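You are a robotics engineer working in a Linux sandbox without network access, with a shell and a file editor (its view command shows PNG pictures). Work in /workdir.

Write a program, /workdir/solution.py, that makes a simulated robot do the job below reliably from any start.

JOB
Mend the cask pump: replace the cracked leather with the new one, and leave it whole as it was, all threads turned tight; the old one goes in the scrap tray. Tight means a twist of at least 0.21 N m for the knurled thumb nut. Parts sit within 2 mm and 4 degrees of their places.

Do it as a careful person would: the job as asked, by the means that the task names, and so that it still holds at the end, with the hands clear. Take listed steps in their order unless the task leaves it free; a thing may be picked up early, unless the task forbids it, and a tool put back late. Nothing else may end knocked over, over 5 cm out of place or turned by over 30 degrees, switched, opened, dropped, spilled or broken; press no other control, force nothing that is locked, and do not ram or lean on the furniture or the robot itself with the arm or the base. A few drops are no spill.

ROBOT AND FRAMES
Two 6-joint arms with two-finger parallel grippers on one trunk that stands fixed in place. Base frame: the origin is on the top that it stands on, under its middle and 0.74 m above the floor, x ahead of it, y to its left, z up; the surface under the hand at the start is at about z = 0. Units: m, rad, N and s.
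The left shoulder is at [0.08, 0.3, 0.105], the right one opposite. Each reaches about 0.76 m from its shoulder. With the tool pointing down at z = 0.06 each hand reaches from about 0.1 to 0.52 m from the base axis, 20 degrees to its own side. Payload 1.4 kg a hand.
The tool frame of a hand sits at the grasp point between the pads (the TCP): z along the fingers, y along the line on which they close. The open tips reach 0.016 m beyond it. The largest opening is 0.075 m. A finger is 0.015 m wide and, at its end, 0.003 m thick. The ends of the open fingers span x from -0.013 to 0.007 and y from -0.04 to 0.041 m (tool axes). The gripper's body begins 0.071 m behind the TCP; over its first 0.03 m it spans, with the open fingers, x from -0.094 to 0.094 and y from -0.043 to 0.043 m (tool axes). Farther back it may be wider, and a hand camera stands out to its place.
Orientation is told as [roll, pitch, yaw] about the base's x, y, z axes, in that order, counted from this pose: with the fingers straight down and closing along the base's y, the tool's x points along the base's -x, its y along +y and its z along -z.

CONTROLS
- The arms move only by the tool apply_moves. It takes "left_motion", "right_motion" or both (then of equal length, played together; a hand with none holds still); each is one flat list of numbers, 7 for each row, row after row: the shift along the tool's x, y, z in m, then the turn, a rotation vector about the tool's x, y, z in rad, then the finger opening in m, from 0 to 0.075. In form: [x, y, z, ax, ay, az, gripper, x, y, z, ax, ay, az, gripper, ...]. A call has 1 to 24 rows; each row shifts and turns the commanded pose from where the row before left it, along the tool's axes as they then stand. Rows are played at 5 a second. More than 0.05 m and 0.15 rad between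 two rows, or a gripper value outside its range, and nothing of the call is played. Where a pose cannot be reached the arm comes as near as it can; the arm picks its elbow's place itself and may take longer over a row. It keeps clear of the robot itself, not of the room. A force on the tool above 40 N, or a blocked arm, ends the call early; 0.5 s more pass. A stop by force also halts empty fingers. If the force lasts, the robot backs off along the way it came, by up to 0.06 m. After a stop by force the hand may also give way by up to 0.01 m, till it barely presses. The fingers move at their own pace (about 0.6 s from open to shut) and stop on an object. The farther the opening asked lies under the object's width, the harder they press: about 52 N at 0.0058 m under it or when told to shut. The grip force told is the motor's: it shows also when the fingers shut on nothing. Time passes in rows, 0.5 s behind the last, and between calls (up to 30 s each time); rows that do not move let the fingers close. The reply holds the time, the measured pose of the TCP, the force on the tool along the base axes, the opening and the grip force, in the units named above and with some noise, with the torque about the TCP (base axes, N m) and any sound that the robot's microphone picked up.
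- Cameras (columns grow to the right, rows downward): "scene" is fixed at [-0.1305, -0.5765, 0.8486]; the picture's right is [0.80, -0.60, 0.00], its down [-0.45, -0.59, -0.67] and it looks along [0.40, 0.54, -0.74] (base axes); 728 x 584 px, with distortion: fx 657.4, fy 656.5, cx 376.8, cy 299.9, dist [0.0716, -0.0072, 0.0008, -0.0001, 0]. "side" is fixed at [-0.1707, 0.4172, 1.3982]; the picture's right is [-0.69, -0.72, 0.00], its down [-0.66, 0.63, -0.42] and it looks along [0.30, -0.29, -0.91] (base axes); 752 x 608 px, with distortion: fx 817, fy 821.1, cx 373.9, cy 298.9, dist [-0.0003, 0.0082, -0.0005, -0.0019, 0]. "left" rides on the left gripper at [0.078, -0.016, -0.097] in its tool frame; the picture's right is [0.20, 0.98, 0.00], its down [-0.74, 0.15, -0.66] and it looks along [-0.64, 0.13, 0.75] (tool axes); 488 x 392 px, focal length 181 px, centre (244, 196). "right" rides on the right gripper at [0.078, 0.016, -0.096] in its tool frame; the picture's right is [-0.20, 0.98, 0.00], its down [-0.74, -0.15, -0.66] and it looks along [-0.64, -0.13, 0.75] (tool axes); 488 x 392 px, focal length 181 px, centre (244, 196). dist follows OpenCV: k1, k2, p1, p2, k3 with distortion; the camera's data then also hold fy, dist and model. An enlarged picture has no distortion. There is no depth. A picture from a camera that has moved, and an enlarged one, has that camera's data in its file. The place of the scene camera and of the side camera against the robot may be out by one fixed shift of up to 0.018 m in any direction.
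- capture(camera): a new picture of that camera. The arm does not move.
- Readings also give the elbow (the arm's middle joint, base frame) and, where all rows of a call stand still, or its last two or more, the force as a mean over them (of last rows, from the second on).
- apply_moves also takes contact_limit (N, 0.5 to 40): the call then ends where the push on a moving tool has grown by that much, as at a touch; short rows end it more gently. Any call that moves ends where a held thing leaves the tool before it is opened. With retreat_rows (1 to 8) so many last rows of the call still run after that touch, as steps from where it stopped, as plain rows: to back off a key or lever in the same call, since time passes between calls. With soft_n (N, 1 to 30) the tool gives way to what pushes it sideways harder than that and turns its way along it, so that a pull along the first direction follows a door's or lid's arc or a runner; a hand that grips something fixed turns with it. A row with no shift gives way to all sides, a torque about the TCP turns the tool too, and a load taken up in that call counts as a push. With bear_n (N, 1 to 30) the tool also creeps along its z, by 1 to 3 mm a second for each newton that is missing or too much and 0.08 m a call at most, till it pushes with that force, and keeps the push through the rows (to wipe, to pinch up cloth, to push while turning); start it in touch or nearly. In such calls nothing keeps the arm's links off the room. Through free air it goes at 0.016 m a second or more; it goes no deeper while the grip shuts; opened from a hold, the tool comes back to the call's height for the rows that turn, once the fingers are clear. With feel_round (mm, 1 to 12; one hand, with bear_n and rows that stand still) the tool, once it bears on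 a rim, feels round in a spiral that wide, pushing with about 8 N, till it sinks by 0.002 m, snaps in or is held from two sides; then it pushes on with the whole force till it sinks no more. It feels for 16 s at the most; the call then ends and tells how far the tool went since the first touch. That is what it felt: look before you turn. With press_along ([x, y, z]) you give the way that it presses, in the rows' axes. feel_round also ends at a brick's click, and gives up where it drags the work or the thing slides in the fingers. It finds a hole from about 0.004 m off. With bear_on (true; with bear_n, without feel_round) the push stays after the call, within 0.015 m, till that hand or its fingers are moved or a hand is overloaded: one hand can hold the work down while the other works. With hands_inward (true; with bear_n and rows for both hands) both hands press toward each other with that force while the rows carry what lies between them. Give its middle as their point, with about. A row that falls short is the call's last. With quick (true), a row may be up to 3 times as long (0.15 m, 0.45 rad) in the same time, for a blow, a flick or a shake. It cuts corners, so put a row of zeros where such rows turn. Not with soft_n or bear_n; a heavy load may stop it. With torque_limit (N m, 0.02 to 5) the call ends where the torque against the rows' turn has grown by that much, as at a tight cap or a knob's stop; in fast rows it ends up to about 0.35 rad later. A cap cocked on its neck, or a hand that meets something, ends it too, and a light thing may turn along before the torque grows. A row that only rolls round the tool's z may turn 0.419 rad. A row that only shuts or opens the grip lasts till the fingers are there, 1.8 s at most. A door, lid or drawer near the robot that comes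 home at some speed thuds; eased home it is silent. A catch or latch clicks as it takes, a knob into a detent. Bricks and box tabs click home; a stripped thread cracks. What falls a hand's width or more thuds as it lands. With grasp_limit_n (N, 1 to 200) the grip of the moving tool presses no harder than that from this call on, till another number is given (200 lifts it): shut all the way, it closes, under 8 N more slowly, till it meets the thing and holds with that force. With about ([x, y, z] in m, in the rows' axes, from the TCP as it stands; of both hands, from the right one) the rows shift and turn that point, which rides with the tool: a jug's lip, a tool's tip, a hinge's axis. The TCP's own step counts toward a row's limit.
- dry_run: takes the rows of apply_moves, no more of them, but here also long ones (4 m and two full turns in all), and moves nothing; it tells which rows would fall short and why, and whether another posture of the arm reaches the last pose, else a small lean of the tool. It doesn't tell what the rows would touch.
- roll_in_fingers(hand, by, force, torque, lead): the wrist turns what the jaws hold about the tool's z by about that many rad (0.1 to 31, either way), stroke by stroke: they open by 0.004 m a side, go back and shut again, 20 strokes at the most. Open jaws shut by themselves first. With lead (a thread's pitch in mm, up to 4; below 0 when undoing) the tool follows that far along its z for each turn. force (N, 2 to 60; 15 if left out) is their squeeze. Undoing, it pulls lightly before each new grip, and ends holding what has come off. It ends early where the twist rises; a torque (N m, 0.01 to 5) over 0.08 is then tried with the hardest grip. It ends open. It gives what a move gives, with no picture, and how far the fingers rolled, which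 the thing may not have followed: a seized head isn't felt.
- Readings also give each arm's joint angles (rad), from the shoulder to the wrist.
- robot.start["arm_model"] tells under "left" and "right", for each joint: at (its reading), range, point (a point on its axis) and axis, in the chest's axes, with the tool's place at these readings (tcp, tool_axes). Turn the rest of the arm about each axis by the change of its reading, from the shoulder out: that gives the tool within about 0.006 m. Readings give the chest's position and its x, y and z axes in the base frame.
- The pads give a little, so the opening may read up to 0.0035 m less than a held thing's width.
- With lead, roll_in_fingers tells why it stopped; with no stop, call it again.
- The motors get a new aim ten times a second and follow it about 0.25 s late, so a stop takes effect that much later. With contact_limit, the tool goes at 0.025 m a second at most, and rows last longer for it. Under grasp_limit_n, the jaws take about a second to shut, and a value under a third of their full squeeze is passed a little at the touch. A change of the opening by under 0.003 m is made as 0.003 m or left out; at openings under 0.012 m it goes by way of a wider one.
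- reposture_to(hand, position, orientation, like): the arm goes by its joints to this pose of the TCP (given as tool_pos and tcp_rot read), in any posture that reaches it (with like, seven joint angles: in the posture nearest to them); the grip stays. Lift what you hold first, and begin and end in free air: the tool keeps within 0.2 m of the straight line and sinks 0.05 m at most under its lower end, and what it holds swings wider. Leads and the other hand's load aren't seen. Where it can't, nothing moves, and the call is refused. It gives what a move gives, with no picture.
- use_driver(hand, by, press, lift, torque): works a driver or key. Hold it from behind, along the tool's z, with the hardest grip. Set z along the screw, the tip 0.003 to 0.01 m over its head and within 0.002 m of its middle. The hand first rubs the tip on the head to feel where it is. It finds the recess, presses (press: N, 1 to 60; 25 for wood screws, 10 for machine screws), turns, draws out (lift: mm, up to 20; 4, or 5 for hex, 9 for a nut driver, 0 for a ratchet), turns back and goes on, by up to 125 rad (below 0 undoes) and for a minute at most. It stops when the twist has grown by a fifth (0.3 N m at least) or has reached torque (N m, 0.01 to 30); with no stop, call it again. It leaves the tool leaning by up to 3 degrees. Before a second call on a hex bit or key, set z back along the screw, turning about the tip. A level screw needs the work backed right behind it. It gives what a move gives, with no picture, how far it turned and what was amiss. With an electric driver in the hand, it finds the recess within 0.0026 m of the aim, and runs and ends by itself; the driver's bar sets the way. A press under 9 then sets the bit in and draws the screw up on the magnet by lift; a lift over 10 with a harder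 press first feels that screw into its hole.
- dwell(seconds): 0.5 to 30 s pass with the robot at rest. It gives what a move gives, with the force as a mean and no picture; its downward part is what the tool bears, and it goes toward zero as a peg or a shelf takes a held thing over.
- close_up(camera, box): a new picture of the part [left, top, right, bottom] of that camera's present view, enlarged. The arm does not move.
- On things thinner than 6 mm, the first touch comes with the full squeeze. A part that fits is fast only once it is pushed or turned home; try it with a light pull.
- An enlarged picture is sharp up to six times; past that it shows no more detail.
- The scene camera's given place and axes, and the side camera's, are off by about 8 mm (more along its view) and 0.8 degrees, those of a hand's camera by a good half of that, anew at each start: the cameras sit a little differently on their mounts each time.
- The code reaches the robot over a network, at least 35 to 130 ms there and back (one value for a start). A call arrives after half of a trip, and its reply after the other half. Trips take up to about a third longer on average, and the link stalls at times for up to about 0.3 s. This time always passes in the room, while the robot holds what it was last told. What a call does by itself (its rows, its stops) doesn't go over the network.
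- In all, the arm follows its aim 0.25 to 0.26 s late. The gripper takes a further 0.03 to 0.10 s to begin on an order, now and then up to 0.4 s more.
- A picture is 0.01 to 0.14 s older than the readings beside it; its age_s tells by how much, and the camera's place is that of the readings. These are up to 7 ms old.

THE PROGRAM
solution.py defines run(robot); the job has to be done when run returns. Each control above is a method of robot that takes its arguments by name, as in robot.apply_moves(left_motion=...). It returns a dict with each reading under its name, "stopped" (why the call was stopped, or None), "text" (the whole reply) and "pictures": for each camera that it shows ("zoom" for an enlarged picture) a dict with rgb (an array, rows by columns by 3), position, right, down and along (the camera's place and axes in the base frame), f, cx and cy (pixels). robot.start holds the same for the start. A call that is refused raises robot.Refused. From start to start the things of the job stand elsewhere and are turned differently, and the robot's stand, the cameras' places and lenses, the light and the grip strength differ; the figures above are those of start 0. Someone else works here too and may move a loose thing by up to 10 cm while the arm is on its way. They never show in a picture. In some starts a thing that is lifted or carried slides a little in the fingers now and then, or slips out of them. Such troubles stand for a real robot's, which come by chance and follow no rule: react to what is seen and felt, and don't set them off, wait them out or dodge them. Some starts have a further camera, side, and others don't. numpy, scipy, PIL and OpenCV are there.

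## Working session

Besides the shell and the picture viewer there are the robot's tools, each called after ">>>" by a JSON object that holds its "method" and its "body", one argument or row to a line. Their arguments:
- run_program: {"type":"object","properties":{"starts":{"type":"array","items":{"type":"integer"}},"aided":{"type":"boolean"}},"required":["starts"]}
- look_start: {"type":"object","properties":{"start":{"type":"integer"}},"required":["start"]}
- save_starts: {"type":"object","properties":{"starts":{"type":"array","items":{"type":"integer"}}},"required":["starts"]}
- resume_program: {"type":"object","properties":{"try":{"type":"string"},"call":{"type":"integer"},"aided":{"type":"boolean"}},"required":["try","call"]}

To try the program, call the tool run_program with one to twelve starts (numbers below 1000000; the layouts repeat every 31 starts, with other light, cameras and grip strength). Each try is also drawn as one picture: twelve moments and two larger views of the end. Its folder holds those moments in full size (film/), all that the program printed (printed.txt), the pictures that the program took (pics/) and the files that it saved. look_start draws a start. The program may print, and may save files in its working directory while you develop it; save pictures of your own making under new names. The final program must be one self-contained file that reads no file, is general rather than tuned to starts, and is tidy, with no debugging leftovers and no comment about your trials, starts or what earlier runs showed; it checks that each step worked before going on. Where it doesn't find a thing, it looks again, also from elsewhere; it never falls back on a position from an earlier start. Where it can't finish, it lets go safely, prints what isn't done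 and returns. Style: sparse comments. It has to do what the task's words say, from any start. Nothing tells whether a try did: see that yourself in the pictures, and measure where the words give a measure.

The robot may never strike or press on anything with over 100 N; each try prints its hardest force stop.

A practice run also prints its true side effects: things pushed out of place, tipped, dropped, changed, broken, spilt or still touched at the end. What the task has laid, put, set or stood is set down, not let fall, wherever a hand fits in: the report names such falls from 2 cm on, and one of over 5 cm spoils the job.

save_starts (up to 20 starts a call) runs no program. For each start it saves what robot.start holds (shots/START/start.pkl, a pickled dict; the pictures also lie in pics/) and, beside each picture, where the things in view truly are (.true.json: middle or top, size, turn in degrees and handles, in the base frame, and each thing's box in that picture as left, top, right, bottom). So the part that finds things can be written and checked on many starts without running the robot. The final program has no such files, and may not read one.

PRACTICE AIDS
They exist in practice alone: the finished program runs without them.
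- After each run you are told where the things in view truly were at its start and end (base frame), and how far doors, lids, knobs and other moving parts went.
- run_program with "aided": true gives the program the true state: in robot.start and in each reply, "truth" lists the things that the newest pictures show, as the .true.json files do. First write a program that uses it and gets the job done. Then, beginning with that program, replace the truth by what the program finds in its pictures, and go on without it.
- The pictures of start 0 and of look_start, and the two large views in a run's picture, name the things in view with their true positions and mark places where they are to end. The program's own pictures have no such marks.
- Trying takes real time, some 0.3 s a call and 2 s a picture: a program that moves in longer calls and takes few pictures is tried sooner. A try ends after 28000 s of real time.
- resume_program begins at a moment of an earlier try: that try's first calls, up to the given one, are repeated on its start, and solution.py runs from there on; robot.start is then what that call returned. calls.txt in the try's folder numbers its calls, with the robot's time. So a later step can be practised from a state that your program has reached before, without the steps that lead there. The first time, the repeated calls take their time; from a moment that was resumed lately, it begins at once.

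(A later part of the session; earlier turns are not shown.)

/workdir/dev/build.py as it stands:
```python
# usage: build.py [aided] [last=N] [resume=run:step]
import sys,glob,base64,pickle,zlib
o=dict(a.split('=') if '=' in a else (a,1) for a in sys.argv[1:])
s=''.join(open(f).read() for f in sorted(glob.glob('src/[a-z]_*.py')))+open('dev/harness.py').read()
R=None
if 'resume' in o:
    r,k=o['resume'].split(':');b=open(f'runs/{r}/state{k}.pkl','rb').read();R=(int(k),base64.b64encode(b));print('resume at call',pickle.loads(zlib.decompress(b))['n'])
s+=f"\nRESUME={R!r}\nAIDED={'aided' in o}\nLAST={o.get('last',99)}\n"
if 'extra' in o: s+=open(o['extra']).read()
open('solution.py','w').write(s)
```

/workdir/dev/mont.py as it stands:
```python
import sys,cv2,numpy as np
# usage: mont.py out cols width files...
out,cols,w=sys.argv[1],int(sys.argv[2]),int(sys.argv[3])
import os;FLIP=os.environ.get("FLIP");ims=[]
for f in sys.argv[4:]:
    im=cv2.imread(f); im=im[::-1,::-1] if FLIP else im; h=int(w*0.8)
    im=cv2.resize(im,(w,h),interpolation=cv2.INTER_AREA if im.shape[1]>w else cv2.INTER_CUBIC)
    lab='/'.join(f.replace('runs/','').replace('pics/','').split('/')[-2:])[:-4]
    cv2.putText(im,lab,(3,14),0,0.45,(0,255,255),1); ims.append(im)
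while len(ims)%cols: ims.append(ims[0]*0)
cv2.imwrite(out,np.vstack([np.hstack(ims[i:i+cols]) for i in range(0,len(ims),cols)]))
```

```bash
cd /workdir && cat src/d_kin.py src/e_arm.py; cat dev/lg.sh dev/ed.py; ls runs | tail -20
```

```text
# ---------------------------------------------------------------- the arm's geometry

LOW = np.array([-2.583, -1.535, 0.035, -1.535, 0.035, -2.059])
HIGH = np.array([3.019, 2.059, 3.054, 1.535, 3.106, 2.059])
SHOULDER = np.array([0.02, 0.105])
UPPER_ARM, FOREARM, FOREARM_RISE, WRIST = 0.264, np.hypot(0.245, 0.06), np.arctan2(0.06, 0.245), 0.074
WRIST_IN_TOOL = np.array([-0.044, 0.0, -0.1663])
LEVEL_TOOL = np.array([[0.0, 0, 1], [0, 1, 0], [-1, 0, 0]])


class Chain:
    """One arm's kinematics in the base frame; side is 1 for the left arm and -1 for the right."""

    def __init__(self, side, foot):
        self.side, self.foot = side, np.array([foot[0], foot[1], 0.0])

    def frames(self, q):
        """The tool's pose, a point on each joint and each joint's axis."""
        s = self.side
        out = np.array([np.cos(q[0]), -s * np.sin(q[0]), 0])
        across = np.array([-out[1], out[0], 0])
        fore, pitch = q[1] + q[2] - np.pi / 2 - FOREARM_RISE, q[1] + q[2] + q[3] - np.pi / 2
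        shoulder = self.foot + SHOULDER[0] * out + SHOULDER[1] * UP
        elbow = shoulder + UPPER_ARM * (np.sin(q[1]) * out + np.cos(q[1]) * UP)
        bend = elbow + FOREARM * (np.cos(fore) * out - np.sin(fore) * UP)
        ahead, top = np.cos(pitch) * out - np.sin(pitch) * UP, np.sin(pitch) * out + np.cos(pitch) * UP
        wrist = bend + WRIST * ahead
        R = np.array([ahead, across, top]).T @ rot([0, 0, s * (q[4] - np.pi / 2)]) @ rot([-s * q[5], 0, 0]) @ LEVEL_TOOL
        points = np.array([self.foot, shoulder, elbow, bend, wrist, wrist])
        axes = np.array([-s * UP, across, across, across, s * top, -s * R[:, 2]])
        return pose(R, wrist - R @ WRIST_IN_TOOL), points, axes

    def forward(self, q):
        return self.frames(q)[0]

    def jacobian(self, q):
        T, points, axes = self.frames(q)
        return np.vstack([np.cross(axes, T[:3, 3] - points).T, axes.T])

    def weights(self, q, payload):
        """The torques of the arm's own weight and of a payload (N) on the joints."""
        T, P, axes = self.frames(q)
        centres = np.array([(P[1] + P[2]) / 2, (P[2] + P[3]) / 2, P[4], *apply(T, [(-0.035, 0, -0.09), (0.004, 0, 0.01)])])
        levers = np.einsum("mjc,jc->mj", np.cross(UP, centres[:, None] - P), axes)
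        levers *= np.arange(6) <= np.array([[1], [2], [4], [5], [5]])
        return np.array([14.4, 9.6, 8.5, 6.9]) @ levers[:4], payload * levers[4]

    def inverse(self, T):
        s = self.side
        wrist = apply(T, WRIST_IN_TOOL) - self.foot
        azimuth = heading(wrist)
        R = rot(-UP * azimuth) @ T[:3, :3] @ LEVEL_TOOL.T
        pitch = np.arctan2(-R[2, 0], R[0, 0])
        x, z = np.array([norm(wrist[:2]) - WRIST * np.cos(pitch), wrist[2] + WRIST * np.sin(pitch)]) - SHOULDER
        fold = (x * x + z * z - UPPER_ARM ** 2 - FOREARM ** 2) / (2 * UPPER_ARM * FOREARM)
        fold = np.arccos(np.clip(fold, -1, 1))
        raised = np.arctan2(x, z) - np.arctan2(FOREARM * np.sin(fold), UPPER_ARM + FOREARM * np.cos(fold))
        elbow = fold + FOREARM_RISE
        return np.array([-s * azimuth, raised, elbow, pitch + np.pi / 2 - raised - elbow,
                         np.pi / 2 + s * np.arcsin(np.clip(R[1, 0], -1, 1)), s * np.arctan2(R[1, 2], R[1, 1])])


def joint_room(q):
    """How far the joints are from their ends and the elbow from straight."""
    return min((q - LOW).min(), (HIGH - q).min(), (q[2] - FOREARM_RISE - 0.2) / 3, (1.3 - abs(q[4] - np.pi / 2)))


# ---------------------------------------------------------------- cameras and arms

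OPEN = 0.075
FRICTION = np.array([8, 5, 6, 12, 11.5, 13.5]) * 1e-3
FRICTION_BY_LOAD = np.array([2.4, 2.4, 2.4, 7, 7, 7]) * 1e-3
SAG = np.array([0, 3, -5.5, -3, 0, 0]) * 1e-3
GIVE = np.array([12.5, 12.5, 12.5, 100, 100, 100]) * 1e-3
LEVERS = np.array([0.3, 0.3, 0.3, 0.24, 0.17, 0.08])
MOUNT_DOUBT = spread(0.0025, 0.0025, 0.0055, [0.005] * 3)
LOCAL_DOUBT = spread([0.0006] * 3, [0.003] * 3)


class Camera:
    def __init__(self, robot, name):
        self.robot, self.name = robot, name
        self.wide = Picture(robot.start["pictures"][name])
        self.origin, self.before = np.eye(4), None

    def camera(self):
        return self.origin @ self.wide.told

    def picture(self, points=None):
        """A new picture; with points, one enlarged to hold them."""
        if points is None:
            return Picture(self.robot.capture(camera=self.name)["pictures"][self.name])
        uv, size = self.wide.project(apply(inv(self.camera()), points)), self.wide.size
        half = np.clip((np.ptp(uv, axis=0) / size).max(), 1 / 6, 1) * size / 2
        middle = np.clip((uv.max(0) + uv.min(0)) / 2, half, size - half)
        part = np.round(np.r_[middle - half, middle + half]).astype(int).tolist()
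        return Picture(self.robot.close_up(camera=self.name, box=part)["pictures"]["zoom"])


class Arm(Camera):
    """Poses are true ones in the pump's frame; `error` holds what pictures have told about the readings:
    a shift and turn of the foot, joint offsets, and a last small part that only holds near the newest picture."""

    def __init__(self, robot, name):
        super().__init__(robot, name)
        self.side = 1 if name == "left" else -1
        self.chain = Chain(self.side, robot.start["arm_model"][name]["point"][0])
        self.read(robot.start)
        self.aim, self.command, self.grip = self.q.copy(), self.chain.forward(self.q), OPEN
        self.held, self.partner, self.payload, self.rows_played = None, None, 0.0, 0
        self.mount = self.told_mount = inv(self.chain.forward(self.q)) @ self.wide.told
        self.error, self.mount_quality = np.zeros(18), 0.6
        self.doubt = block_diag(spread([0.016] * 3, 0.004, 0.004, 0.015, 0.006, 0.009, 0.006, [0.04] * 3), LOCAL_DOUBT)
        self.seen_at = self.q.copy()

    def read(self, reply):
        n = self.name
        told = pose(Rotation.from_euler("xyz", reply[n + "_tcp_rot"]).as_matrix() @ DOWN, reply[n + "_tool_pos"])
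        self.reply, self.q = reply, self.chain.inverse(told)
        self.width, self.squeeze = reply[n + "_grip_width"], reply[n + "_finger_force"]
        self.force, self.torque = np.array(reply[n + "_wrist_force"]), np.array(reply[n + "_torque"])

    def stand(self, error):
        return self.origin @ shift(*self.chain.foot) @ nudge(error[:6]) @ shift(*-self.chain.foot)

    def backlash(self, lag):
        return np.array([-0.0035 * np.tanh(3 * lag[0] / FRICTION[0]), 0, 0, 0, 0, 0])

    def joints(self, error=None):
        error = self.error if error is None else error
        return self.q + self.backlash(self.aim - self.q) + error[6:12]

    def tool(self, error=None, joints=None):
        error = self.error if error is None else error
        joints = self.joints(error) if joints is None else joints
        return self.stand(error) @ self.chain.forward(joints) @ nudge(error[12:])

    def solve(self, T):
        return self.chain.inverse(inv(self.stand(self.error)) @ T @ inv(nudge(self.error[12:])))

    def hand_balls(self, T, width):
        stalk = np.linspace((-16, -4 * self.side, -122, 10), (88, -18 * self.side, -108, 20), 8) * MM
        balls = np.vstack([PALM_BALLS, stalk, *((FINGER_BALLS + [0, width / 2, 0, 0]) * [1, s, 1, 1] for s in SIGNS)])
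        return np.c_[apply(T, balls[:, :3]), balls[:, 3]]

    def balls(self, joints=None, width=None):
        """Balls (x, y, z, radius) that cover the hand, and others that cover the arm."""
        joints = self.joints() if joints is None else joints
        hand = self.hand_balls(self.tool(joints=joints), width or max(self.width, self.grip))
        P = apply(self.stand(self.error), self.chain.frames(joints)[1])
        links = np.vstack([np.linspace(P[1], P[2], 7), np.linspace(P[2], P[3], 7)])
        return hand, np.c_[links, np.full(len(links), 0.05)]

    def hand(self, T):
        return [(FINGERS[s], T @ shift(0, s * self.width / 2)) for s in SIGNS] + [(PALM, T)]

    def parts(self):
        _, P, axes = self.chain.frames(self.joints())
        ways = [(P[k + 1] - P[k]) / norm(P[k + 1] - P[k]) for k in (1, 2)]
        return self.hand(self.tool()) + [(LINK, self.stand(self.error) @ pose(np.c_[axes[1], np.cross(z, axes[1]), z], p))
                                         for z, p in zip(ways, P[1:])]

    def camera(self):
        return self.tool() @ self.mount

    def picture(self, points=None):
        picture = super().picture(points)
        self.q = self.chain.inverse(picture.told @ inv(self.told_mount))
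        return picture

    def find_mount(self):
        """Finds how the camera sits from the fingers in its picture."""
        picture = self.picture(apply(self.tool(), [(0, -0.06, 0.03), (0, 0.06, 0.03), (0, 0.065, -0.05), (0, -0.065, -0.05)]))
        fit = Fit(picture, lambda x: self.hand(inv(self.told_mount @ nudge(x))), MOUNT_DOUBT, 2)
        found = min(fit.quality(0), fit.quality(1)), self.told_mount @ nudge(fit.x)
        log("mount", self.name, round(found[0], 2), fit.x * 1000)
        self.mount_quality, self.mount = max((self.mount_quality, self.mount), found, key=SCORE)

    def take_command(self):
        """Sets the commanded pose to the one that is read, so that it is known."""
        T, q = self.chain.forward(self.q), self.q
        self.read(self.robot.reposture_to(hand=self.name, position=T[:3, 3].tolist(),
                                          orientation=Rotation.from_matrix(T[:3, :3] @ DOWN).as_euler("xyz").tolist(),
                                          like=np.insert(q, 2, 0).tolist()))
        self.command, self.aim, self.rows_played = T, q, 0

    def send(self, aims, **options):
        """Plays motor aims, one a row."""
        rows = []
        for aim in aims:
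            aim = np.clip(aim, LOW + 0.005, HIGH - 0.005)
            for n in range(2, 99):
                poses = [self.chain.forward(q) for q in np.linspace(self.aim, aim, n)]
                steps = [gap(np.eye(4), inv(A) @ B) for A, B in zip(poses, poses[1:])]
                if all(norm(step[:3]) < 0.04 and norm(step[3:]) < 0.145 for step in steps):
                    break
            for T in poses[1:]:
                step = np.round(gap(np.eye(4), inv(self.command) @ T), 4)
                self.command = self.command @ nudge(step)
                rows.append([*step, self.grip])
            self.aim = aim
        self.rows_played += len(rows)
        for first in range(0, len(rows), 24):
            options[self.name + "_motion"] = np.ravel(rows[first:first + 24]).tolist()
            self.read(self.robot.apply_moves(**options))
            self.partner.read(self.reply)
            stopped = self.reply["stopped"]
            if stopped or "out of reach" in self.reply["text"]:
                log("STOP", self.name, self.reply["stopped"], [l for l in self.reply["text"].split("\n") if "out of reach" in l])
                self.take_command()
                if self.held and "left the tool" in str(stopped):
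                    self.lose()
                return False
        return True

    def lose(self):
        thing = self.held
        thing.give(None)
        self.payload = 0.0
        raise Lost(thing, "slipped out")

    def drag(self, q, push=0.0):
        """How far friction holds each joint back, and how far weight pulls it off its aim."""
        own, load = self.chain.weights(q, self.payload - push)
        return FRICTION + FRICTION_BY_LOAD * np.abs(own + load), SAG - GIVE * load

    def follow(self, path, rest=1, push=0.0, **options):
        """Moves through true joint angles, aiming ahead of each joint by what holds it back,
        and so that the fingertips bear down with `push` N."""
        aims, last = [], self.joints()
        friction, sag = self.drag(self.q)
        way = np.clip((self.aim - self.q - sag) / friction, -1, 1)
        for joints in path:
            way = np.clip(way + (joints - last) * LEVERS / 0.0003, -1, 1)
            friction, sag = self.drag(joints, push)
            aims.append(joints - self.error[6:12] - self.backlash(way * friction) + way * friction + sag)
            last = joints
        return self.send(aims + aims[-1:] * rest, **options)

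    def line(self, T, pace=0.02, start=None):
        start = self.tool() if start is None else start
        step = gap(start, T)
        n = int(max(norm(step[:3]) / pace, norm(step[3:]) / min(0.12, pace * 10))) + 1
        return [self.solve(moved(start, step * (i + 1) / n)) for i in range(n)]

    def move(self, T, pace=0.02, **options):
        return self.follow(self.line(T, pace), **options)

    def settle(self, T, within=0.001, tries=6, point=np.eye(4)):
        """Corrects the aim until the tool stands at T, judged at a point that rides with it."""
        for _ in range(tries):
            miss = gap(self.tool() @ point, T @ point)
            if norm(miss[:3]) < within and norm(miss[3:]) < 20 * within:
                break
            friction, sag = self.drag(self.q)
            need, lag = self.solve(T) - self.joints(), self.aim - self.q - sag
            ahead = np.sign(need) * np.clip(lag * np.sign(need), 0.7 * friction, (1.7 + self.payload / 6) * friction)
            aim = np.where(np.abs(need) * LEVERS > within / 4, self.q + need + ahead + sag, self.aim)
            self.send([aim, aim])
        return norm(gap(self.tool() @ point, T @ point)[:3])

    def bear(self, load):
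        """Takes up a load (N), or hands it over, without moving."""
        aim = self.aim - self.drag(self.q)[1]
        self.payload = load
        friction, sag = self.drag(self.q)
        aim = np.clip(aim, self.q - friction, self.q + friction) + sag
        if norm((aim - self.aim) * LEVERS) > 0.003:
            self.send(np.linspace(self.aim, aim, 5)[1:])

    def set_grip(self, width, **options):
        self.grip = width
        self.send([self.aim], **options)


def aimed(point, azimuth, tilt):
    """The tool at a point, leaning from straight down toward an azimuth."""
    return pose(rot(UP * azimuth) @ rot([0, -tilt, 0]) @ DOWN, point)

#!/bin/bash
# brief log: lg.sh run [from to]
d=$(ls -d runs/$1*|head -1)
awk -v a=${2:-0} -v b=${3:-99999} '{n=substr($1,2)+0; if(n>=a&&n<=b)print}' $d/log.txt | sed -E 's/ +/ /g; s/\[ /[/g; s/ \]/]/g; s/-0\. /0 /g; s/\. / /g; s/\.\]/]/g; s/true tilt/tt/'
def edit(p,*pairs):
    p='src/'+p if '/' not in p else p;s=open(p).read()
    for a,b in zip(pairs[::2],pairs[1::2]):
        assert s.count(a)==1,(p,s.count(a),a)
        s=s.replace(a,b)
    open(p,'w').write(s)
def span(p,a,b,new):
    p='src/'+p if '/' not in p else p;s=open(p).read();i=s.index(a);j=s.index(b,i) if b else len(s)
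    open(p,'w').write(s[:i]+new+s[j:])
021_start15
022_start15
023_start15
024_start15
025_start15
026_start15
027_start15
028_start15
029_start0
029_start25
029_start3
029_start8
030_start0
030_start25
030_start3
030_start8
031_start0
032_start0
033_start0
034_start0
```

```bash
cd /workdir && python dev/build.py && python -c "import solution"
```

```text
(no output)
```

>>> {"method": "run_program", "body": {
  "starts": [3,25,15,2],
  "aided": true
}}

```text
start 3: the program ran to its end; ended at 2655 s after 1946 calls; force stops 0; side effects: none; picture: runs/035_start3/film.png
truly, at the start (base frame, m): new leather middle [0.279, 0.383, 0.01], turned 28.0 degrees; pump barrel middle [0.239, 0.15, 0.151], turned -90.0 degrees; knurled thumb nut middle [0.257, 0.214, 0.089], turned -90.0 degrees; knurled thumb nut middle [0.257, 0.086, 0.089], turned -90.0 degrees; scrap top [0.217, -0.12, 0.004], turned -90.0 degrees; leaflet middle [0.509, 0.535, 0.133], turned -85.0 degrees; scrap tray middle [0.217, -0.12, 0.011], turned -90.0 degrees
truly, at the end (base frame, m): new leather middle [0.256, 0.151, 0.08], turned -91.0 degrees; pump barrel middle [0.239, 0.151, 0.151], turned -90.0 degrees; knurled thumb nut middle [0.257, 0.214, 0.088], turned -107.0 degrees; knurled thumb nut middle [0.257, 0.086, 0.088], turned -59.0 degrees; cracked leather middle [0.218, -0.122, 0.014], turned -90.0 degrees; scrap top [0.218, -0.122, 0.004], turned -90.0 degrees; scrap tray middle [0.218, -0.122, 0.011], turned -90.0 degrees; leaflet middle [0.509, 0.535, 0.133], turned -85.0 degrees
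ALL DONE

start 25: the program ran to its end; ended at 1130 s after 807 calls; force stops 1, the hardest at 108 N; side effects: none; picture: runs/035_start25/film.png
truly, at the start (base frame, m): new leather middle [0.322, 0.061, 0.01], turned 65.0 degrees; pump barrel middle [0.189, 0.1, 0.151], turned -90.0 degrees; knurled thumb nut middle [0.207, 0.164, 0.089], turned -90.0 degrees; knurled thumb nut middle [0.207, 0.036, 0.089], turned -90.0 degrees; scrap top [0.167, -0.17, 0.004], turned -90.0 degrees; leaflet middle [0.398, 0.472, 0.133], turned -104.0 degrees; scrap tray middle [0.167, -0.17, 0.011], turned -90.0 degrees
truly, at the end (base frame, m): new leather middle [0.322, 0.061, 0.01], turned 65.0 degrees; pump barrel middle [0.189, 0.1, 0.151], turned -90.0 degrees; knurled thumb nut middle [0.439, -0.03, 0.009], turned 158.0 degrees; knurled thumb nut middle [0.207, 0.036, 0.089], turned -90.0 degrees; scrap top [0.167, -0.17, 0.004], turned -90.0 degrees; scrap tray middle [0.167, -0.17, 0.011], turned -90.0 degrees; leaflet middle [0.353, 0.493, 0.133], turned -116.0 degrees
Held up: the left arm was stopped on its way.
Held up: the nut slipped out.
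Held up: the nut isn't between the fingers.
Held up: the nut slipped out.
Held up: the nut slipped out.
Held up: no hand can take the nut.
Held up: no hand can take the nut.
Held up: no hand can take the nut.
GAVE UP no hand can take the nut

start 15: the program ran to its end; ended at 2229 s after 1544 calls; force stops 0; side effects: none; picture: runs/035_start15/film.png
truly, at the start (base frame, m): new leather middle [0.215, 0.193, 0.01], turned -82.0 degrees; pump barrel middle [0.289, 0.05, 0.151], turned -90.0 degrees; knurled thumb nut middle [0.307, 0.114, 0.089], turned -90.0 degrees; knurled thumb nut middle [0.307, -0.014, 0.089], turned -90.0 degrees; scrap top [0.267, -0.22, 0.004], turned -90.0 degrees; leaflet middle [0.522, 0.403, 0.133], turned -94.0 degrees; scrap tray middle [0.267, -0.22, 0.011], turned -90.0 degrees
truly, at the end (base frame, m): new leather middle [0.306, 0.05, 0.08], turned -7.0 degrees; pump barrel middle [0.289, 0.051, 0.151], turned -90.0 degrees; knurled thumb nut middle [0.307, 0.114, 0.088], turned -108.0 degrees; knurled thumb nut middle [0.307, -0.014, 0.088], turned -148.0 degrees; cracked leather middle [0.267, -0.22, 0.014], turned -179.0 degrees; scrap top [0.268, -0.22, 0.004], turned -90.0 degrees; scrap tray middle [0.268, -0.22, 0.011], turned -90.0 degrees; leaflet middle [0.522, 0.403, 0.133], turned -94.0 degrees
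Held up: the nut isn't seen.
ALL DONE

start 2: the program ran to its end; ended at 1223 s after 890 calls; force stops 0; side effects: none; picture: runs/035_start2/film.png
truly, at the start (base frame, m): new leather middle [0.343, 0.311, 0.01], turned 43.0 degrees; pump barrel middle [0.339, 0.1, 0.151], turned -90.0 degrees; knurled thumb nut middle [0.357, 0.164, 0.089], turned -90.0 degrees; knurled thumb nut middle [0.357, 0.036, 0.089], turned -90.0 degrees; scrap top [0.317, -0.17, 0.004], turned -90.0 degrees; scrap tray middle [0.317, -0.17, 0.011], turned -90.0 degrees; leaflet middle [0.594, 0.321, 0.133], turned -106.0 degrees
truly, at the end (base frame, m): new leather middle [0.343, 0.311, 0.01], turned 43.0 degrees; pump barrel middle [0.496, -0.251, 0.076], turned -145.0 degrees; knurled thumb nut middle [0.228, 0.056, 0.009], turned 164.0 degrees; knurled thumb nut middle [0.428, -0.069, 0.009], turned 0.0 degrees; cracked leather middle [0.332, -0.162, 0.014], turned -106.0 degrees; scrap top [0.318, -0.171, 0.004], turned -90.0 degrees; scrap tray middle [0.318, -0.171, 0.011], turned -90.0 degrees
Held up: no hand can take the new leather.
Held up: no hand can take the new leather.
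Held up: no hand can take the new leather.
Held up: no hand can take the new leather.
Held up: no hand can take the new leather.
Held up: no hand can take the new leather.
Held up: no hand can take the new leather.
Held up: no hand can take the new leather.
GAVE UP no hand can take the new leather
```

```bash
cd /workdir; dev/lg.sh 035_start25 0 120 | cut -c1-220
```

```text
[0 0s] STEP 0 survey cpu 1
[2 1s] mount left 0.98 [-5.8 1.7 -2 1.8 -4.7 -1.5]
[4 2s] mount right 0.91 [0.7 1.2 -0.4 -1 1.6 1.5]
[6 2s] match pump from [-797.1 -560 710.9] q0.81 at [219 97 9.2] lean 0 yaw -1 
[8 2s] match pump from [-256.6 -344.5 899.2] q0.96 at [209.8 117.8 8.6] lean 1 yaw 0 
[12 16s] match pump from [-797.1 -560 710.9] q0.83 at [218.7 97 9.4] lean 0 yaw -1 
[14 16s] match pump from [-256.6 -344.5 899.2] q0.97 at [209.8 117.8 8.5] lean 1 yaw 0 
[15 16s] leaflet side 0.36 (array([704.1, 858.3]), 6) [([0.398, 0.472, 0.133], -14.0)]
[16 16s] leaflet scene 0.41 (array([136 , 754.8]), 12) [([0.398, 0.472, 0.133], -14.0)]
[17 16s] leaflet left 0.34 (array([331.3, 498.3]), -24) [([0.398, 0.472, 0.133], -14.0)]
[18 16s] leaflet right 0.23 (array([335.5, -155.9]), -6) [([0.398, 0.472, 0.133], -14.0)]
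[20 30s] leaflet left 0.35 (array([311.4, 379.5]), -6) [([0.398, 0.472, 0.133], -14.0)]
[22 33s] leaflet left 0.35 (array([293.6, 482.9]), -18) [([0.398, 0.472, 0.133], -14.0)]
[24 36s] leaflet left 0.35 (array([306.2, 489.3]), -18) [([0.398, 0.472, 0.133], -14.0)]
[26 38s] leaflet right 0.21 (array([88.3, -469.8]), -42) [([0.398, 0.472, 0.133], -14.0)]
[28 41s] leaflet right 0.2 (array([60.8, -485.4]), -42) [([0.398, 0.472, 0.133], -14.0)]
[30 45s] leaflet right 0.19 (array([95.8, -514.6]), -36) [([0.398, 0.472, 0.133], -14.0)]
[31 45s] mount left 0.91 [-5.9 1.6 -1.9 1.7 -4.3 -1.4]
[33 47s] mount right 0.83 [0.7 1.3 -0.5 -0.7 1.5 1.6]
[37 57s] look l OK q0.95/168 [-5.9 18.8 -4.2] | barrel q0.99/84 d[0 0 0 0 0.1 0.3] at[0 0 75] lean 0.0 err[0.3 0 0] tt 0
[39 61s] look l OK q0.90/93 [4.9 1.3 4.5] | barrel q0.91/132 d[0 0 0 0.1 0.2 -0.4] at[-0.1 0 75] lean 0.0 err[0.2 0 0] tt 0
[42 70s] look r OK q0.92/126 [11.6 3.4 -15.7] | barrel q0.87/90 d[0 0 0 0 0 -0.1] at[-0.1 0 75] lean 0.0 err[0.2 0 0] tt 0
[44 73s] look r OK q0.95/151 [1.5 2 1.1] | barrel q0.93/120 d[0 -0.1 0 0.1 0.1 -0.4] at[-0.1 -0.1 75] lean 0.0 err[0.2 -0.1 0] tt 0
[49 78s] match tray from [-1008.5 -668.1 701.5] q0.85 at [-39.1 -270 -0.3] lean 1 yaw 179 err[1 0.1 -0.3] tt 0
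[51 78s] match new leather from [-1008.5 -668.1 701.5] q0.90 at [114.4 -38.9 0.6] lean 1 yaw 1 err[-0.5 0.2 0.3] tt 0
[51 78s] STEP 1 take_off_nuts cpu 25
[51 78s] strokes left 37 -105 -70 4.8
[52 85s] STOP left stopped in row 15 (left hand): the force on the tool passed its limit at 108 N (the readings are from after the stop); the commanded pose is now the measured one []
[53 86s] TROUBLE the left arm was stopped on its way ['persist:1718', 'take_off_nuts:1618', 'unscrew:1535', 'grip:1500', 'travel:924']
[53 86s] strokes left 37 -105 -70 4.8
[55 89s] look l OK q0.93/165 [1.8 2.2 -2.2] 
[58 92s] look l OK q0.97/269 [0.1 -0.8 0.5] | nut q0.98/63 d[0.1 0 -0.3 -1.3 1.5 -0] at[0.1 64 79.7] lean 0.1 err[0.1 0 -0.8] tt 0
[63 98s] turn 35 34 twist -0.08 [1.9 0.7 0.5] [0.9 0.9 -0.4] h -0.04 -0.2
[67 104s] look l OK q0.98/264 [0.2 -0.1 0] | nut q0.96/81 d[0.1 0 0 -1 0.7 0] at[0.1 64 79.9] lean 0.1 err[0.1 0 -0.6] tt 0
[71 109s] turn 35 68 twist -0.08 [1 0.4 0.5] [1.8 0.5 0.2] h 0.05 0.05
[75 115s] look l OK q0.98/268 [-0.2 -0.1 -0] | nut q0.97/80 d[0.1 0 0 -0.7 1 0] at[0.1 64 80.1] lean 0.1 err[0.1 0 -0.4] tt 0
[82 123s] turn 35 102 twist -0.1 [1.6 0.3 0.6] [-0.1 0 0] h 0.18 0.2
[86 130s] look l OK q0.97/265 [0.3 -0.2 0.1] | nut q0.99/79 d[0 0 0 -0.7 0.1 0] at[0 64 80.2] lean 0.0 err[0 0 -0.3] tt 0
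[91 136s] turn 35 136 twist -0.1 [1.7 0.1 0.9] [1.3 0.8 -0.2] h 0.31 0.31
[95 142s] look l OK q0.98/262 [0 -0.1 0.2] | nut q0.99/81 d[0 0 0 -0.6 0.4 0] at[0 64 80.3] lean 0.0 err[0.1 0 -0.2] tt 0
[99 148s] turn 35 170 twist -0.13 [1.7 0.7 0.8] [3.6 2 0.6] h 0.42 0.42
[103 153s] look l OK q0.97/268 [0.1 0 -0.1] | nut q1.00/79 d[0 0 0 -0.4 0.5 -0] at[0 64 80.5] lean 0.0 err[0 0 -0] tt 0
[108 159s] turn 35 204 twist -0.06 [1.8 0.1 1.3] [2 0.2 -0.5] h 0.54 0.59
[112 166s] look l OK q0.98/266 [0.1 0.1 -0] | nut q0.98/81 d[0 0 0 -0.3 0.7 0] at[0 64 80.6] lean 0.0 err[0.1 0 0.1] tt 0
[116 171s] turn 35 237 twist -0.07 [1.3 0.3 1.2] [0.6 0.1 -0.4] h 0.66 0.67
[120 177s] look l OK q0.97/266 [-0.2 0 0] | nut q0.99/81 d[0 0 0 -0.4 0.4 -0] at[0 64 80.7] lean 0.0 err[0 0 0.2] tt 0
```

View /workdir/runs/035_start25/film.png

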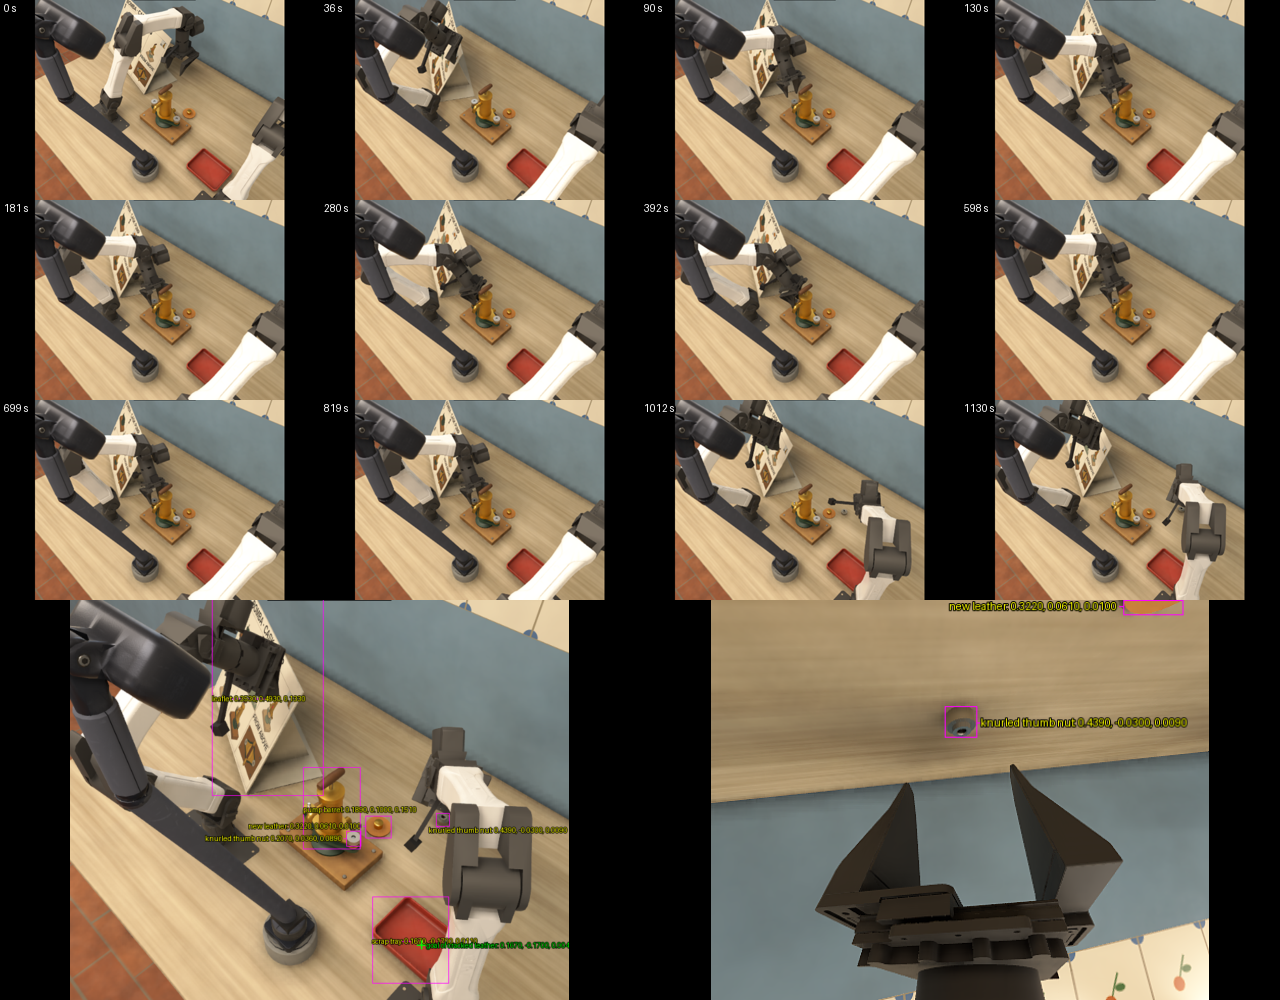

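View /workdir/runs/035_start2/film.png

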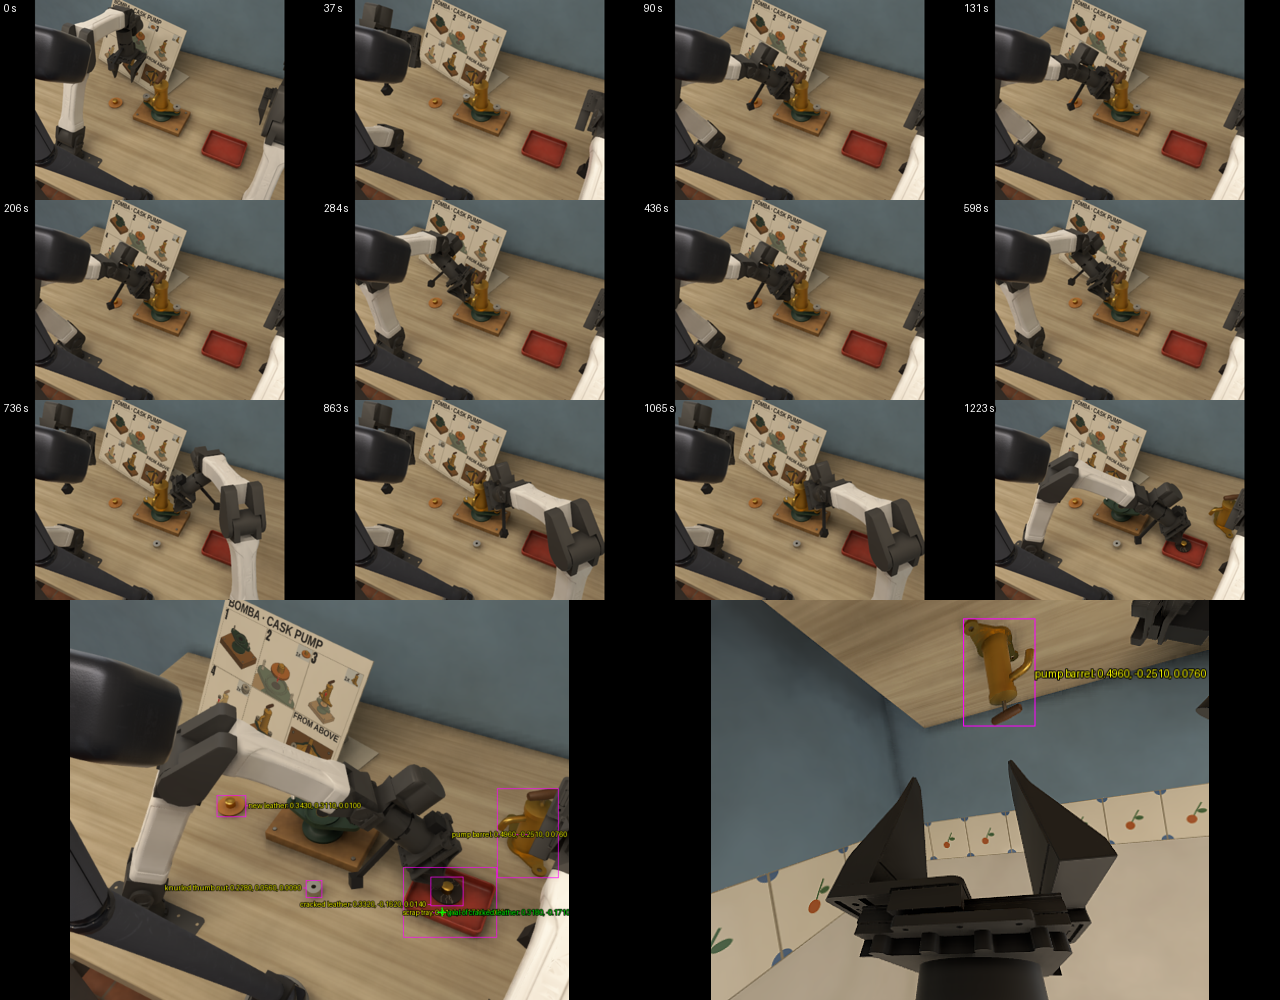

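```bash
cd /workdir && dev/lg.sh 035_start2/ 0 52 | cut -c1-200; dev/lg.sh 035_start25 660 999 | cut -c1-200; for s in 3 15; do grep leaflet runs/035_start$s/log.txt; done; ls runs/035_start25/pics | head -40
```

```text
[660 884s] match nut none
[661 884s] match nut none
[663 884s] match nut none
[664 884s] match nut from [-1008.5 -668.1 701.5] q0.47 at [437.4 39.3 13.1] lean 91 yaw 126 err[412.3 -107.2 -0] tt 90
[665 884s] match nut from [-1008.5 -668.1 701.5] q0.47 at [29.5 311.7 13.9] lean 89 yaw -56 err[5.5 165.8 1] tt 90
[666 884s] match nut from [-1008.5 -668.1 701.5] q0.32 at [468.7 53.6 14.2] lean 91 yaw 116 err[443.3 -93.1 1] tt 90
[667 884s] match nut from [-1008.5 -668.1 701.5] q0.29 at [-96.3 232.5 13.9] lean 91 yaw 139 err[-118.5 88.4 0.7] tt 90
[669 884s] match nut from [-469.2 -459.6 890.7] q0.84 at [35 133.4 13.6] lean 90 yaw -166 err[0.3 0.7 0.6] tt 90
[671 898s] match nut from [-108.7 130.2 158.4] q0.79 at [37.2 136.9 13.9] lean 91 yaw -81 err[2.4 4.2 0.8] tt 90
[671 898s] hand over nut left 91 [58.3 -175.5 180.6]
[673 905s] look l OK q0.87/174 [-0.8 -1 1.1] | nut q0.68/40 d[0.1 4.3 -1.2 1.7 0 0] at[34.8 133.1 13.9] lean 90.7 err[0.1 0.4 0.8] tt 90
[676 908s] look l OK q0.69/119 [-0.1 -2.2 1.3] | nut q0.78/76 d[0 -0.4 -1.1 -1.6 -0.1 -0.1] at[35.9 132.5 13.9] lean 90.7 err[1.1 -0.2 0.8] tt 90
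[680 912s] look l OK q0.89/130 [-0.5 -0.7 0.3] | nut q0.85/60 d[0.1 -0.2 0.2 -0.4 -13.1 -0.4] at[36.9 132.5 26.7] lean 89.8 err[0.2 -0.2 0.7] tt 89
[685 931s] look r OK q0.87/69 [0.7 0.3 0.5] | nut q0.90/31 d[1.5 -0.5 1.6 -16.4 -21.1 -7.3] at[58.1 -178 173.9] lean 83.5 err[-1.3 -1.1 0.9] tt 84
[687 933s] look r OK q0.91/67 [-0.1 -0.1 -0.3] | nut q0.91/32 d[-0.5 -0.2 0.1 -4.1 -4.8 -2.5] at[58 -177.7 174.4] lean 83.2 err[-1.4 -0.8 1.4] tt 84
[690 936s] look r OK q0.84/127 [-1.3 0.8 1.6] | nut q0.92/60 d[0.5 0.1 -0.8 24.2 25.1 7.4] at[73.6 -170.8 168.9] lean 87.8 err[-0.8 -1.3 0.3] tt 87
[696 942s] width 0.0149
[696 942s] TROUBLE the nut isn't between the fingers ['persist:1718', 'take_off_nuts:1620', 'set_aside:1612', 'shunt:1310', 'hand_over:1354', 'pick:1255', 'grip:1223']
[698 945s] TEXT ['heard: thud']
[705 960s] match nut from [-1008.5 -668.1 701.5] q0.61 at [55.2 -169.5 15.9] lean 178 yaw -179 err[1.4 0.6 -1.6] tt 180
[706 960s] match nut none
[707 960s] match nut from [-1008.5 -668.1 701.5] q0.59 at [-59.7 -337.2 10.4] lean 48 yaw 2 err[-107.4 -166.9 7.1] tt 180
[708 960s] match nut from [-1008.5 -668.1 701.5] q0.43 at [-68.4 -337.9 29.6] lean 47 yaw -3 err[-116.2 -168.5 26.4] tt 180
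[710 960s] match nut from [-1008.5 -668.1 701.5] q0.15 at [437.6 -489.9 15.3] lean 90 yaw -18 err[383.6 -311.4 6.3] tt 180
[711 960s] match nut from [-1008.5 -668.1 701.5] q0.20 at [438.2 -585.9 15.3] lean 90 yaw 19 err[384 -407.4 6.3] tt 180
[712 960s] match nut none
[713 960s] match nut from [-1008.5 -668.1 701.5] q0.62 at [54.7 -169.7 16] lean 177 yaw -179 err[1.1 0.4 -1.5] tt 180
[714 960s] match nut from [-1008.5 -668.1 701.5] q0.35 at [532.3 -206.7 14.9] lean 90 yaw -30 err[469.8 -37.4 5.8] tt 180
[716 960s] match nut from [-469.2 -459.6 890.7] q0.70 at [52.5 -171.1 16.9] lean 176 yaw -180 err[-1 -0.8 -0.5] tt 180
[717 960s] match nut from [-469.2 -459.6 890.7] q0.31 at [-30.6 10.7 38.5] lean 90 yaw 76 err[-31.1 66.3 -50.5] tt 0
[719 988s] match nut from [-110.6 -198.9 105.5] q0.72 at [53.6 -172.1 16.1] lean 179 yaw -179 err[-0.2 -2 -1.4] tt 180
[719 988s] hand over nut right 139 [223.9 41.2 142.5]
[721 993s] look r OK q0.92/133 [0.9 0.2 0.8] | nut q0.86/35 d[-1.2 1.3 0 1 0.1 0.5] at[54.8 -170.7 16.2] lean 178.6 err[1 -0.7 -1.3] tt 180
[724 996s] look r OK q0.73/22 [-0.2 1.2 0.4] | nut q0.58/72 d[0.3 0.1 0 1.7 0.8 0.3] at[54.4 -170.6 16.1] lean 178.6 err[0.6 -0.5 -1.4] tt 180
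[733 1006s] look r OK q1.00/30 [0.2 -0.4 -0.1] | nut q0.81/69 d[4.5 -1.1 -1.6 11.3 21.1 -1.2] at[51.1 -171.8 27] lean 179.0 err[-1.9 0.1 0.5] tt 178
[734 1012s] STOP right stopped in row 22 (right hand): the held thing left the tool; the commanded pose is now the measured one []
[735 1012s] TROUBLE the nut slipped out ['persist:1718', 'take_off_nuts:1620', 'set_aside:1612', 'shunt:1310', 'hand_over:1351', 'travel:923', 'follow:678', 'send:652', 'lose:660']
[741 1021s] match nut from [-1008.5 -668.1 701.5] q0.58 at [168.2 -82.7 15.5] lean 178 yaw -179 err[2.5 1.4 -2] tt 180
[742 1021s] match nut none
[743 1021s] match nut from [-1008.5 -668.1 701.5] q0.31 at [352.1 -38.5 13.8] lean 89 yaw 117 err[182.5 53.1 4.9] tt 180
[744 1021s] match nut none
[745 1021s] match nut from [-1008.5 -668.1 701.5] q0.26 at [310.6 -60.6 14.3] lean 92 yaw -76 err[142.7 31.7 5] tt 180
[747 1021s] match nut from [-1008.5 -668.1 701.5] q0.18 at [437.8 -462.9 15.3] lean 90 yaw -14 err[271.7 -387.4 6.4] tt 180
[748 1021s] match nut from [-1008.5 -668.1 701.5] q0.16 at [450.5 -201.7 6.5] lean 48 yaw -38 err[289.3 -121.9 3.2] tt 180
[749 1021s] match nut from [-1008.5 -668.1 701.5] q0.36 at [542.5 -203.8 6.1] lean 47 yaw -9 err[382.5 -121.2 2.9] tt 180
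[750 1021s] match nut from [-1008.5 -668.1 701.5] q0.14 at [622.5 67.7 7.2] lean 49 yaw 90 err[456.6 158.2 3.7] tt 180
[751 1021s] match nut from [-1008.5 -668.1 701.5] q0.19 at [448.6 -567.8 17.7] lean 177 yaw -180 err[282.1 -483.8 0.2] tt 180
[753 1021s] match nut from [-469.2 -459.6 890.7] q0.62 at [165.9 -84.1 16.9] lean 176 yaw 179 err[0.3 0.2 -0.6] tt 180
[754 1021s] match nut from [-469.2 -459.6 890.7] q0.40 at [34.2 -47.6 37.8] lean 90 yaw 82 err[34.1 24.9 -51.2] tt 0
[756 1021s] match nut from [-469.2 -459.6 890.7] q0.08 at [430.5 -296.2 6.9] lean 48 yaw -30 err[269.9 -215.4 3.6] tt 180
[757 1021s] match nut from [-469.2 -459.6 890.7] q0.61 at [165.9 -84.1 16.9] lean 176 yaw -179 err[0.4 0.2 -0.6] tt 180
[758 1021s] match nut from [-469.2 -459.6 890.7] q0.57 at [-188.1 -276.3 13.3] lean 88 yaw 87 err[-187.9 -203.8 -75.3] tt 0
[759 1021s] match nut from [-469.2 -459.6 890.7] q0.39 at [54.1 310.3 13.6] lean 87 yaw -94 err[53.2 365.9 -75] tt 0
[760 1021s] match nut from [-469.2 -459.6 890.7] q0.34 at [-25.5 254.5 13.5] lean 87 yaw -24 err[-17.8 315.1 -75.2] tt 0
[764 1058s] match nut from [-76.7 -144.7 196.8] q0.84 at [174.9 -82.7 16.5] lean 176 yaw -179 err[9.5 1.4 -1] tt 180
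[767 1068s] match nut from [124.5 71.9 111] q0.80 at [166.1 -88.6 17.2] lean 178 yaw 180 err[0.4 -4.8 -0.3] tt 180
[767 1068s] hand over nut left 140 [163.4 -38.9 366.1]
[769 1074s] look l OK q0.97/39 [-0.3 0.3 -0.2] | nut q0.74/43 d[0.3 1.7 0 -1 0.8 0.1] at[165.7 -86.9 17.2] lean 177.6 err[0 -3.1 -0.3] tt 180
[771 1077s] look l OK q0.97/40 [0.2 0 -0] | nut q0.72/43 d[0.5 0.2 0 -1 1.4 0.3] at[165.2 -86.7 17.2] lean 177.7 err[-0.5 -2.8 -0.3] tt 180
[773 1079s] look l OK q1.00/38 [-1.1 0.7 -0.1] | nut q0.83/42 d[-1.6 0.5 0.1 -4.8 13.8 6.2] at[166.9 -86.1 17.1] lean 178.5 err[1 -2.3 -0.4] tt 180
[776 1082s] look l OK q0.00/0 [0 0 0] | nut q0.72/81 d[-0.1 0.1 0 0.5 0.2 0.1] at[166.9 -86 17.1] lean 178.5 err[1.1 -2.1 -0.4] tt 180
[785 1091s] look l OK q0.00/0 [0 0 0] | nut q0.87/69 d[-0.6 4.6 -0.9 -26.2 3.6 7.6] at[174.7 -87.1 37.8] lean 178.6 err[-0.1 -1.1 1.3] tt 179
[786 1096s] TEXT ['heard: thud']
[786 1096s] STOP left stopped in row 14 (left hand): the held thing left the tool; the commanded pose is now the measured one []
[787 1096s] TROUBLE the nut slipped out ['persist:1718', 'take_off_nuts:1620', 'set_aside:1612', 'shunt:1310', 'hand_over:1351', 'travel:923', 'follow:678', 'send:652', 'lose:660']
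[793 1104s] match nut none
[794 1104s] match nut from [-1008.5 -668.1 701.5] q0.34 at [370.3 11.9 14.8] lean 93 yaw 130 err[142.8 134.7 5.4] tt 180
[795 1104s] match nut from [-1008.5 -668.1 701.5] q0.33 at [310.3 -56.1 13.8] lean 90 yaw 116 err[74.7 81.5 4.9] tt 180
[796 1104s] match nut from [-1008.5 -668.1 701.5] q0.32 at [339.9 -4 13.8] lean 90 yaw -65 err[111.4 118.3 4.9] tt 180
[798 1104s] match nut from [-1008.5 -668.1 701.5] q0.16 at [438 -465.8 15.1] lean 90 yaw -8 err[205.9 -344.3 6.1] tt 180
[799 1104s] match nut from [-1008.5 -668.1 701.5] q0.35 at [554.8 -200.1 6.3] lean 44 yaw -29 err[328.1 -72.9 3.4] tt 180
[800 1104s] match nut from [-1008.5 -668.1 701.5] q0.14 at [619.4 68.6 6.7] lean 48 yaw 116 err[384.9 204.3 3.4] tt 180
[801 1104s] match nut from [-1008.5 -668.1 701.5] q0.19 at [444.5 -535.7 12.2] lean 90 yaw -138 err[212.5 -397.2 3.1] tt 180
[802 1104s] match nut from [-1008.5 -668.1 701.5] q0.18 at [622 31.6 6.7] lean 49 yaw 114 err[387.6 167.6 3.2] tt 180
[804 1104s] match nut from [-469.2 -459.6 890.7] q0.75 at [231.4 -130 16.8] lean 177 yaw -179 err[-0.1 0.2 -0.7] tt 180
[805 1104s] match nut from [-469.2 -459.6 890.7] q0.38 at [38.2 -28.9 31.1] lean 49 yaw -121 err[34.8 29.7 -52.3] tt 0
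[807 1130s] match nut from [72.6 -161.5 105.6] q0.72 at [230.8 -131.3 15.1] lean 179 yaw -180 err[-1.1 -1.2 -2.4] tt 180
[807 1130s] TROUBLE no hand can take the nut ['persist:1718', 'take_off_nuts:1620', 'set_aside:1612', 'shunt:1310', 'hand_over:1362']
[807 1130s] TROUBLE no hand can take the nut ['persist:1718', 'take_off_nuts:1620', 'set_aside:1612', 'shunt:1310', 'hand_over:1362']
[807 1130s] TROUBLE no hand can take the nut ['persist:1718', 'take_off_nuts:1620', 'set_aside:1612', 'shunt:1310', 'hand_over:1362']
[807 1130s] TROUBLE no hand can take the nut ['run:1792', 'persist:1723', 'persist:1718', 'take_off_nuts:1620', 'set_aside:1612', 'shunt:1310', 'hand_over:1362']
[15 17s] leaflet side 0.91 (array([509.9, 506.1]), 6) [([0.509, 0.535, 0.133], 5.0)]
[16 17s] leaflet scene 0.72 (array([501. , 495.1]), 6) [([0.509, 0.535, 0.133], 5.0)]
[17 17s] leaflet left 0.95 (array([507.8, 526. ]), 6) [([0.509, 0.535, 0.133], 5.0)]
[18 17s] leaflet right 0.27 (array([ 320., -260.]), 0) [([0.509, 0.535, 0.133], 5.0)]
[15 17s] leaflet side 0.85 (array([515.5, 408.4]), -6) [([0.522, 0.403, 0.133], -4.0)]
[16 17s] leaflet scene 0.95 (array([513.4, 388.5]), -6) [([0.522, 0.403, 0.133], -4.0)]
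[17 17s] leaflet left 0.95 (array([510., 410.]), 0) [([0.522, 0.403, 0.133], -4.0)]
[18 17s] leaflet right 0.24 (array([ 398.4, -323.4]), -6) [([0.522, 0.403, 0.133], -4.0)]
000_left.json
000_left.png
000_right.json
000_right.png
000_scene.json
000_scene.png
000_side.json
000_side.png
002_zoom.json
002_zoom.png
004_zoom.json
004_zoom.png
005_zoom.json
005_zoom.png
006_zoom.json
006_zoom.png
007_zoom.json
007_zoom.png
009_zoom.json
009_zoom.png
013_zoom.json
013_zoom.png
014_zoom.json
014_zoom.png
015_zoom.json
015_zoom.png
017_zoom.json
017_zoom.png
018_side.json
018_side.png
019_scene.json
019_scene.png
020_left.json
020_left.png
021_right.json
021_right.png
024_left.json
024_left.png
026_left.json
026_left.pngawk: fatal: cannot open file `runs/035_start2/calls.txt/log.txt' for reading: Not a directory
```

```bash
cd /workdir && sed -i 's|^d=.*|d=runs/$1; [ -d $d ] \|\| d=$(ls -d runs/$1*\|head -1)|' dev/lg.sh; dev/lg.sh 035_start2 0 52 | grep -E "leaflet|leather|strokes"| cut -c1-200; dev/lg.sh 035_start25 640 660 | cut -c1-200; cd runs/035_start25/pics; python ../../../dev/mont.py /tmp/m.png 3 520 018_side.png 019_scene.png 020_left.png 024_left.png 026_left.png 028_left.png
```

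```text
[15 16s] leaflet side 0.94 (array([582.6, 336.2]), -12) [([0.594, 0.321, 0.133], -16.0)]
[16 16s] leaflet scene 0.88 (array([585.8, 314.4]), -18) [([0.594, 0.321, 0.133], -16.0)]
[17 16s] leaflet left 0.73 (array([620.5, 324.1]), -18) [([0.594, 0.321, 0.133], -16.0)]
[18 16s] leaflet right 0.3 (array([357.5, -244]), 6) [([0.594, 0.321, 0.133], -16.0)]
[36 50s] match new leather from [-664.7 1073.1 473] q0.87 at [-16.1 213.7 0.4] lean 0 yaw -1 err[-2.1 2.6 0.2] tt 0
[36 50s] strokes left 45 -90 -40 9.4
[640 858s] pull 1.0 [-0.1 -2.6 -8]
[644 863s] look l OK q0.97/251 [0.1 0 -0.1] | nut q0.95/76 d[0 0 0 -0.4 0 0] at[0 64 87.1] lean 0.0 err[0 0 -0.4] tt 0
[650 870s] turn 35 2093 twist 0.02 [1.2 -0.1 9] [0.2 0.8 1] h 7.24 7.25
[651 872s] pull 6.5 [0.3 0.9 -1.7]
[653 876s] STOP left stopped in row 6 (left hand): the held thing left the tool; the commanded pose is now the measured one []
[654 877s] TROUBLE the nut slipped out ['persist:1718', 'take_off_nuts:1619', 'park:1438', 'put:1399', 'hover:1368', 'travel:923', 'follow:678', 'send:652', 'lose:660']
[660 884s] match nut none[ WARN:0@0.066] global loadsave.cpp:275 findDecoder imread_('028_left.png'): can't open/read file: check file path/integrity
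Traceback (most recent call last):
  File "/workdir/runs/035_start25/pics/../../../dev/mont.py", line 7, in <module>
    im=cv2.resize(im,(w,h),interpolation=cv2.INTER_AREA if im.shape[1]>w else cv2.INTER_CUBIC)
                                                           ^^^^^^^^
AttributeError: 'NoneType' object has no attribute 'shape'
```

View /tmp/m.png

```text
The path /tmp/m.png does not exist. Please provide a valid path.
```

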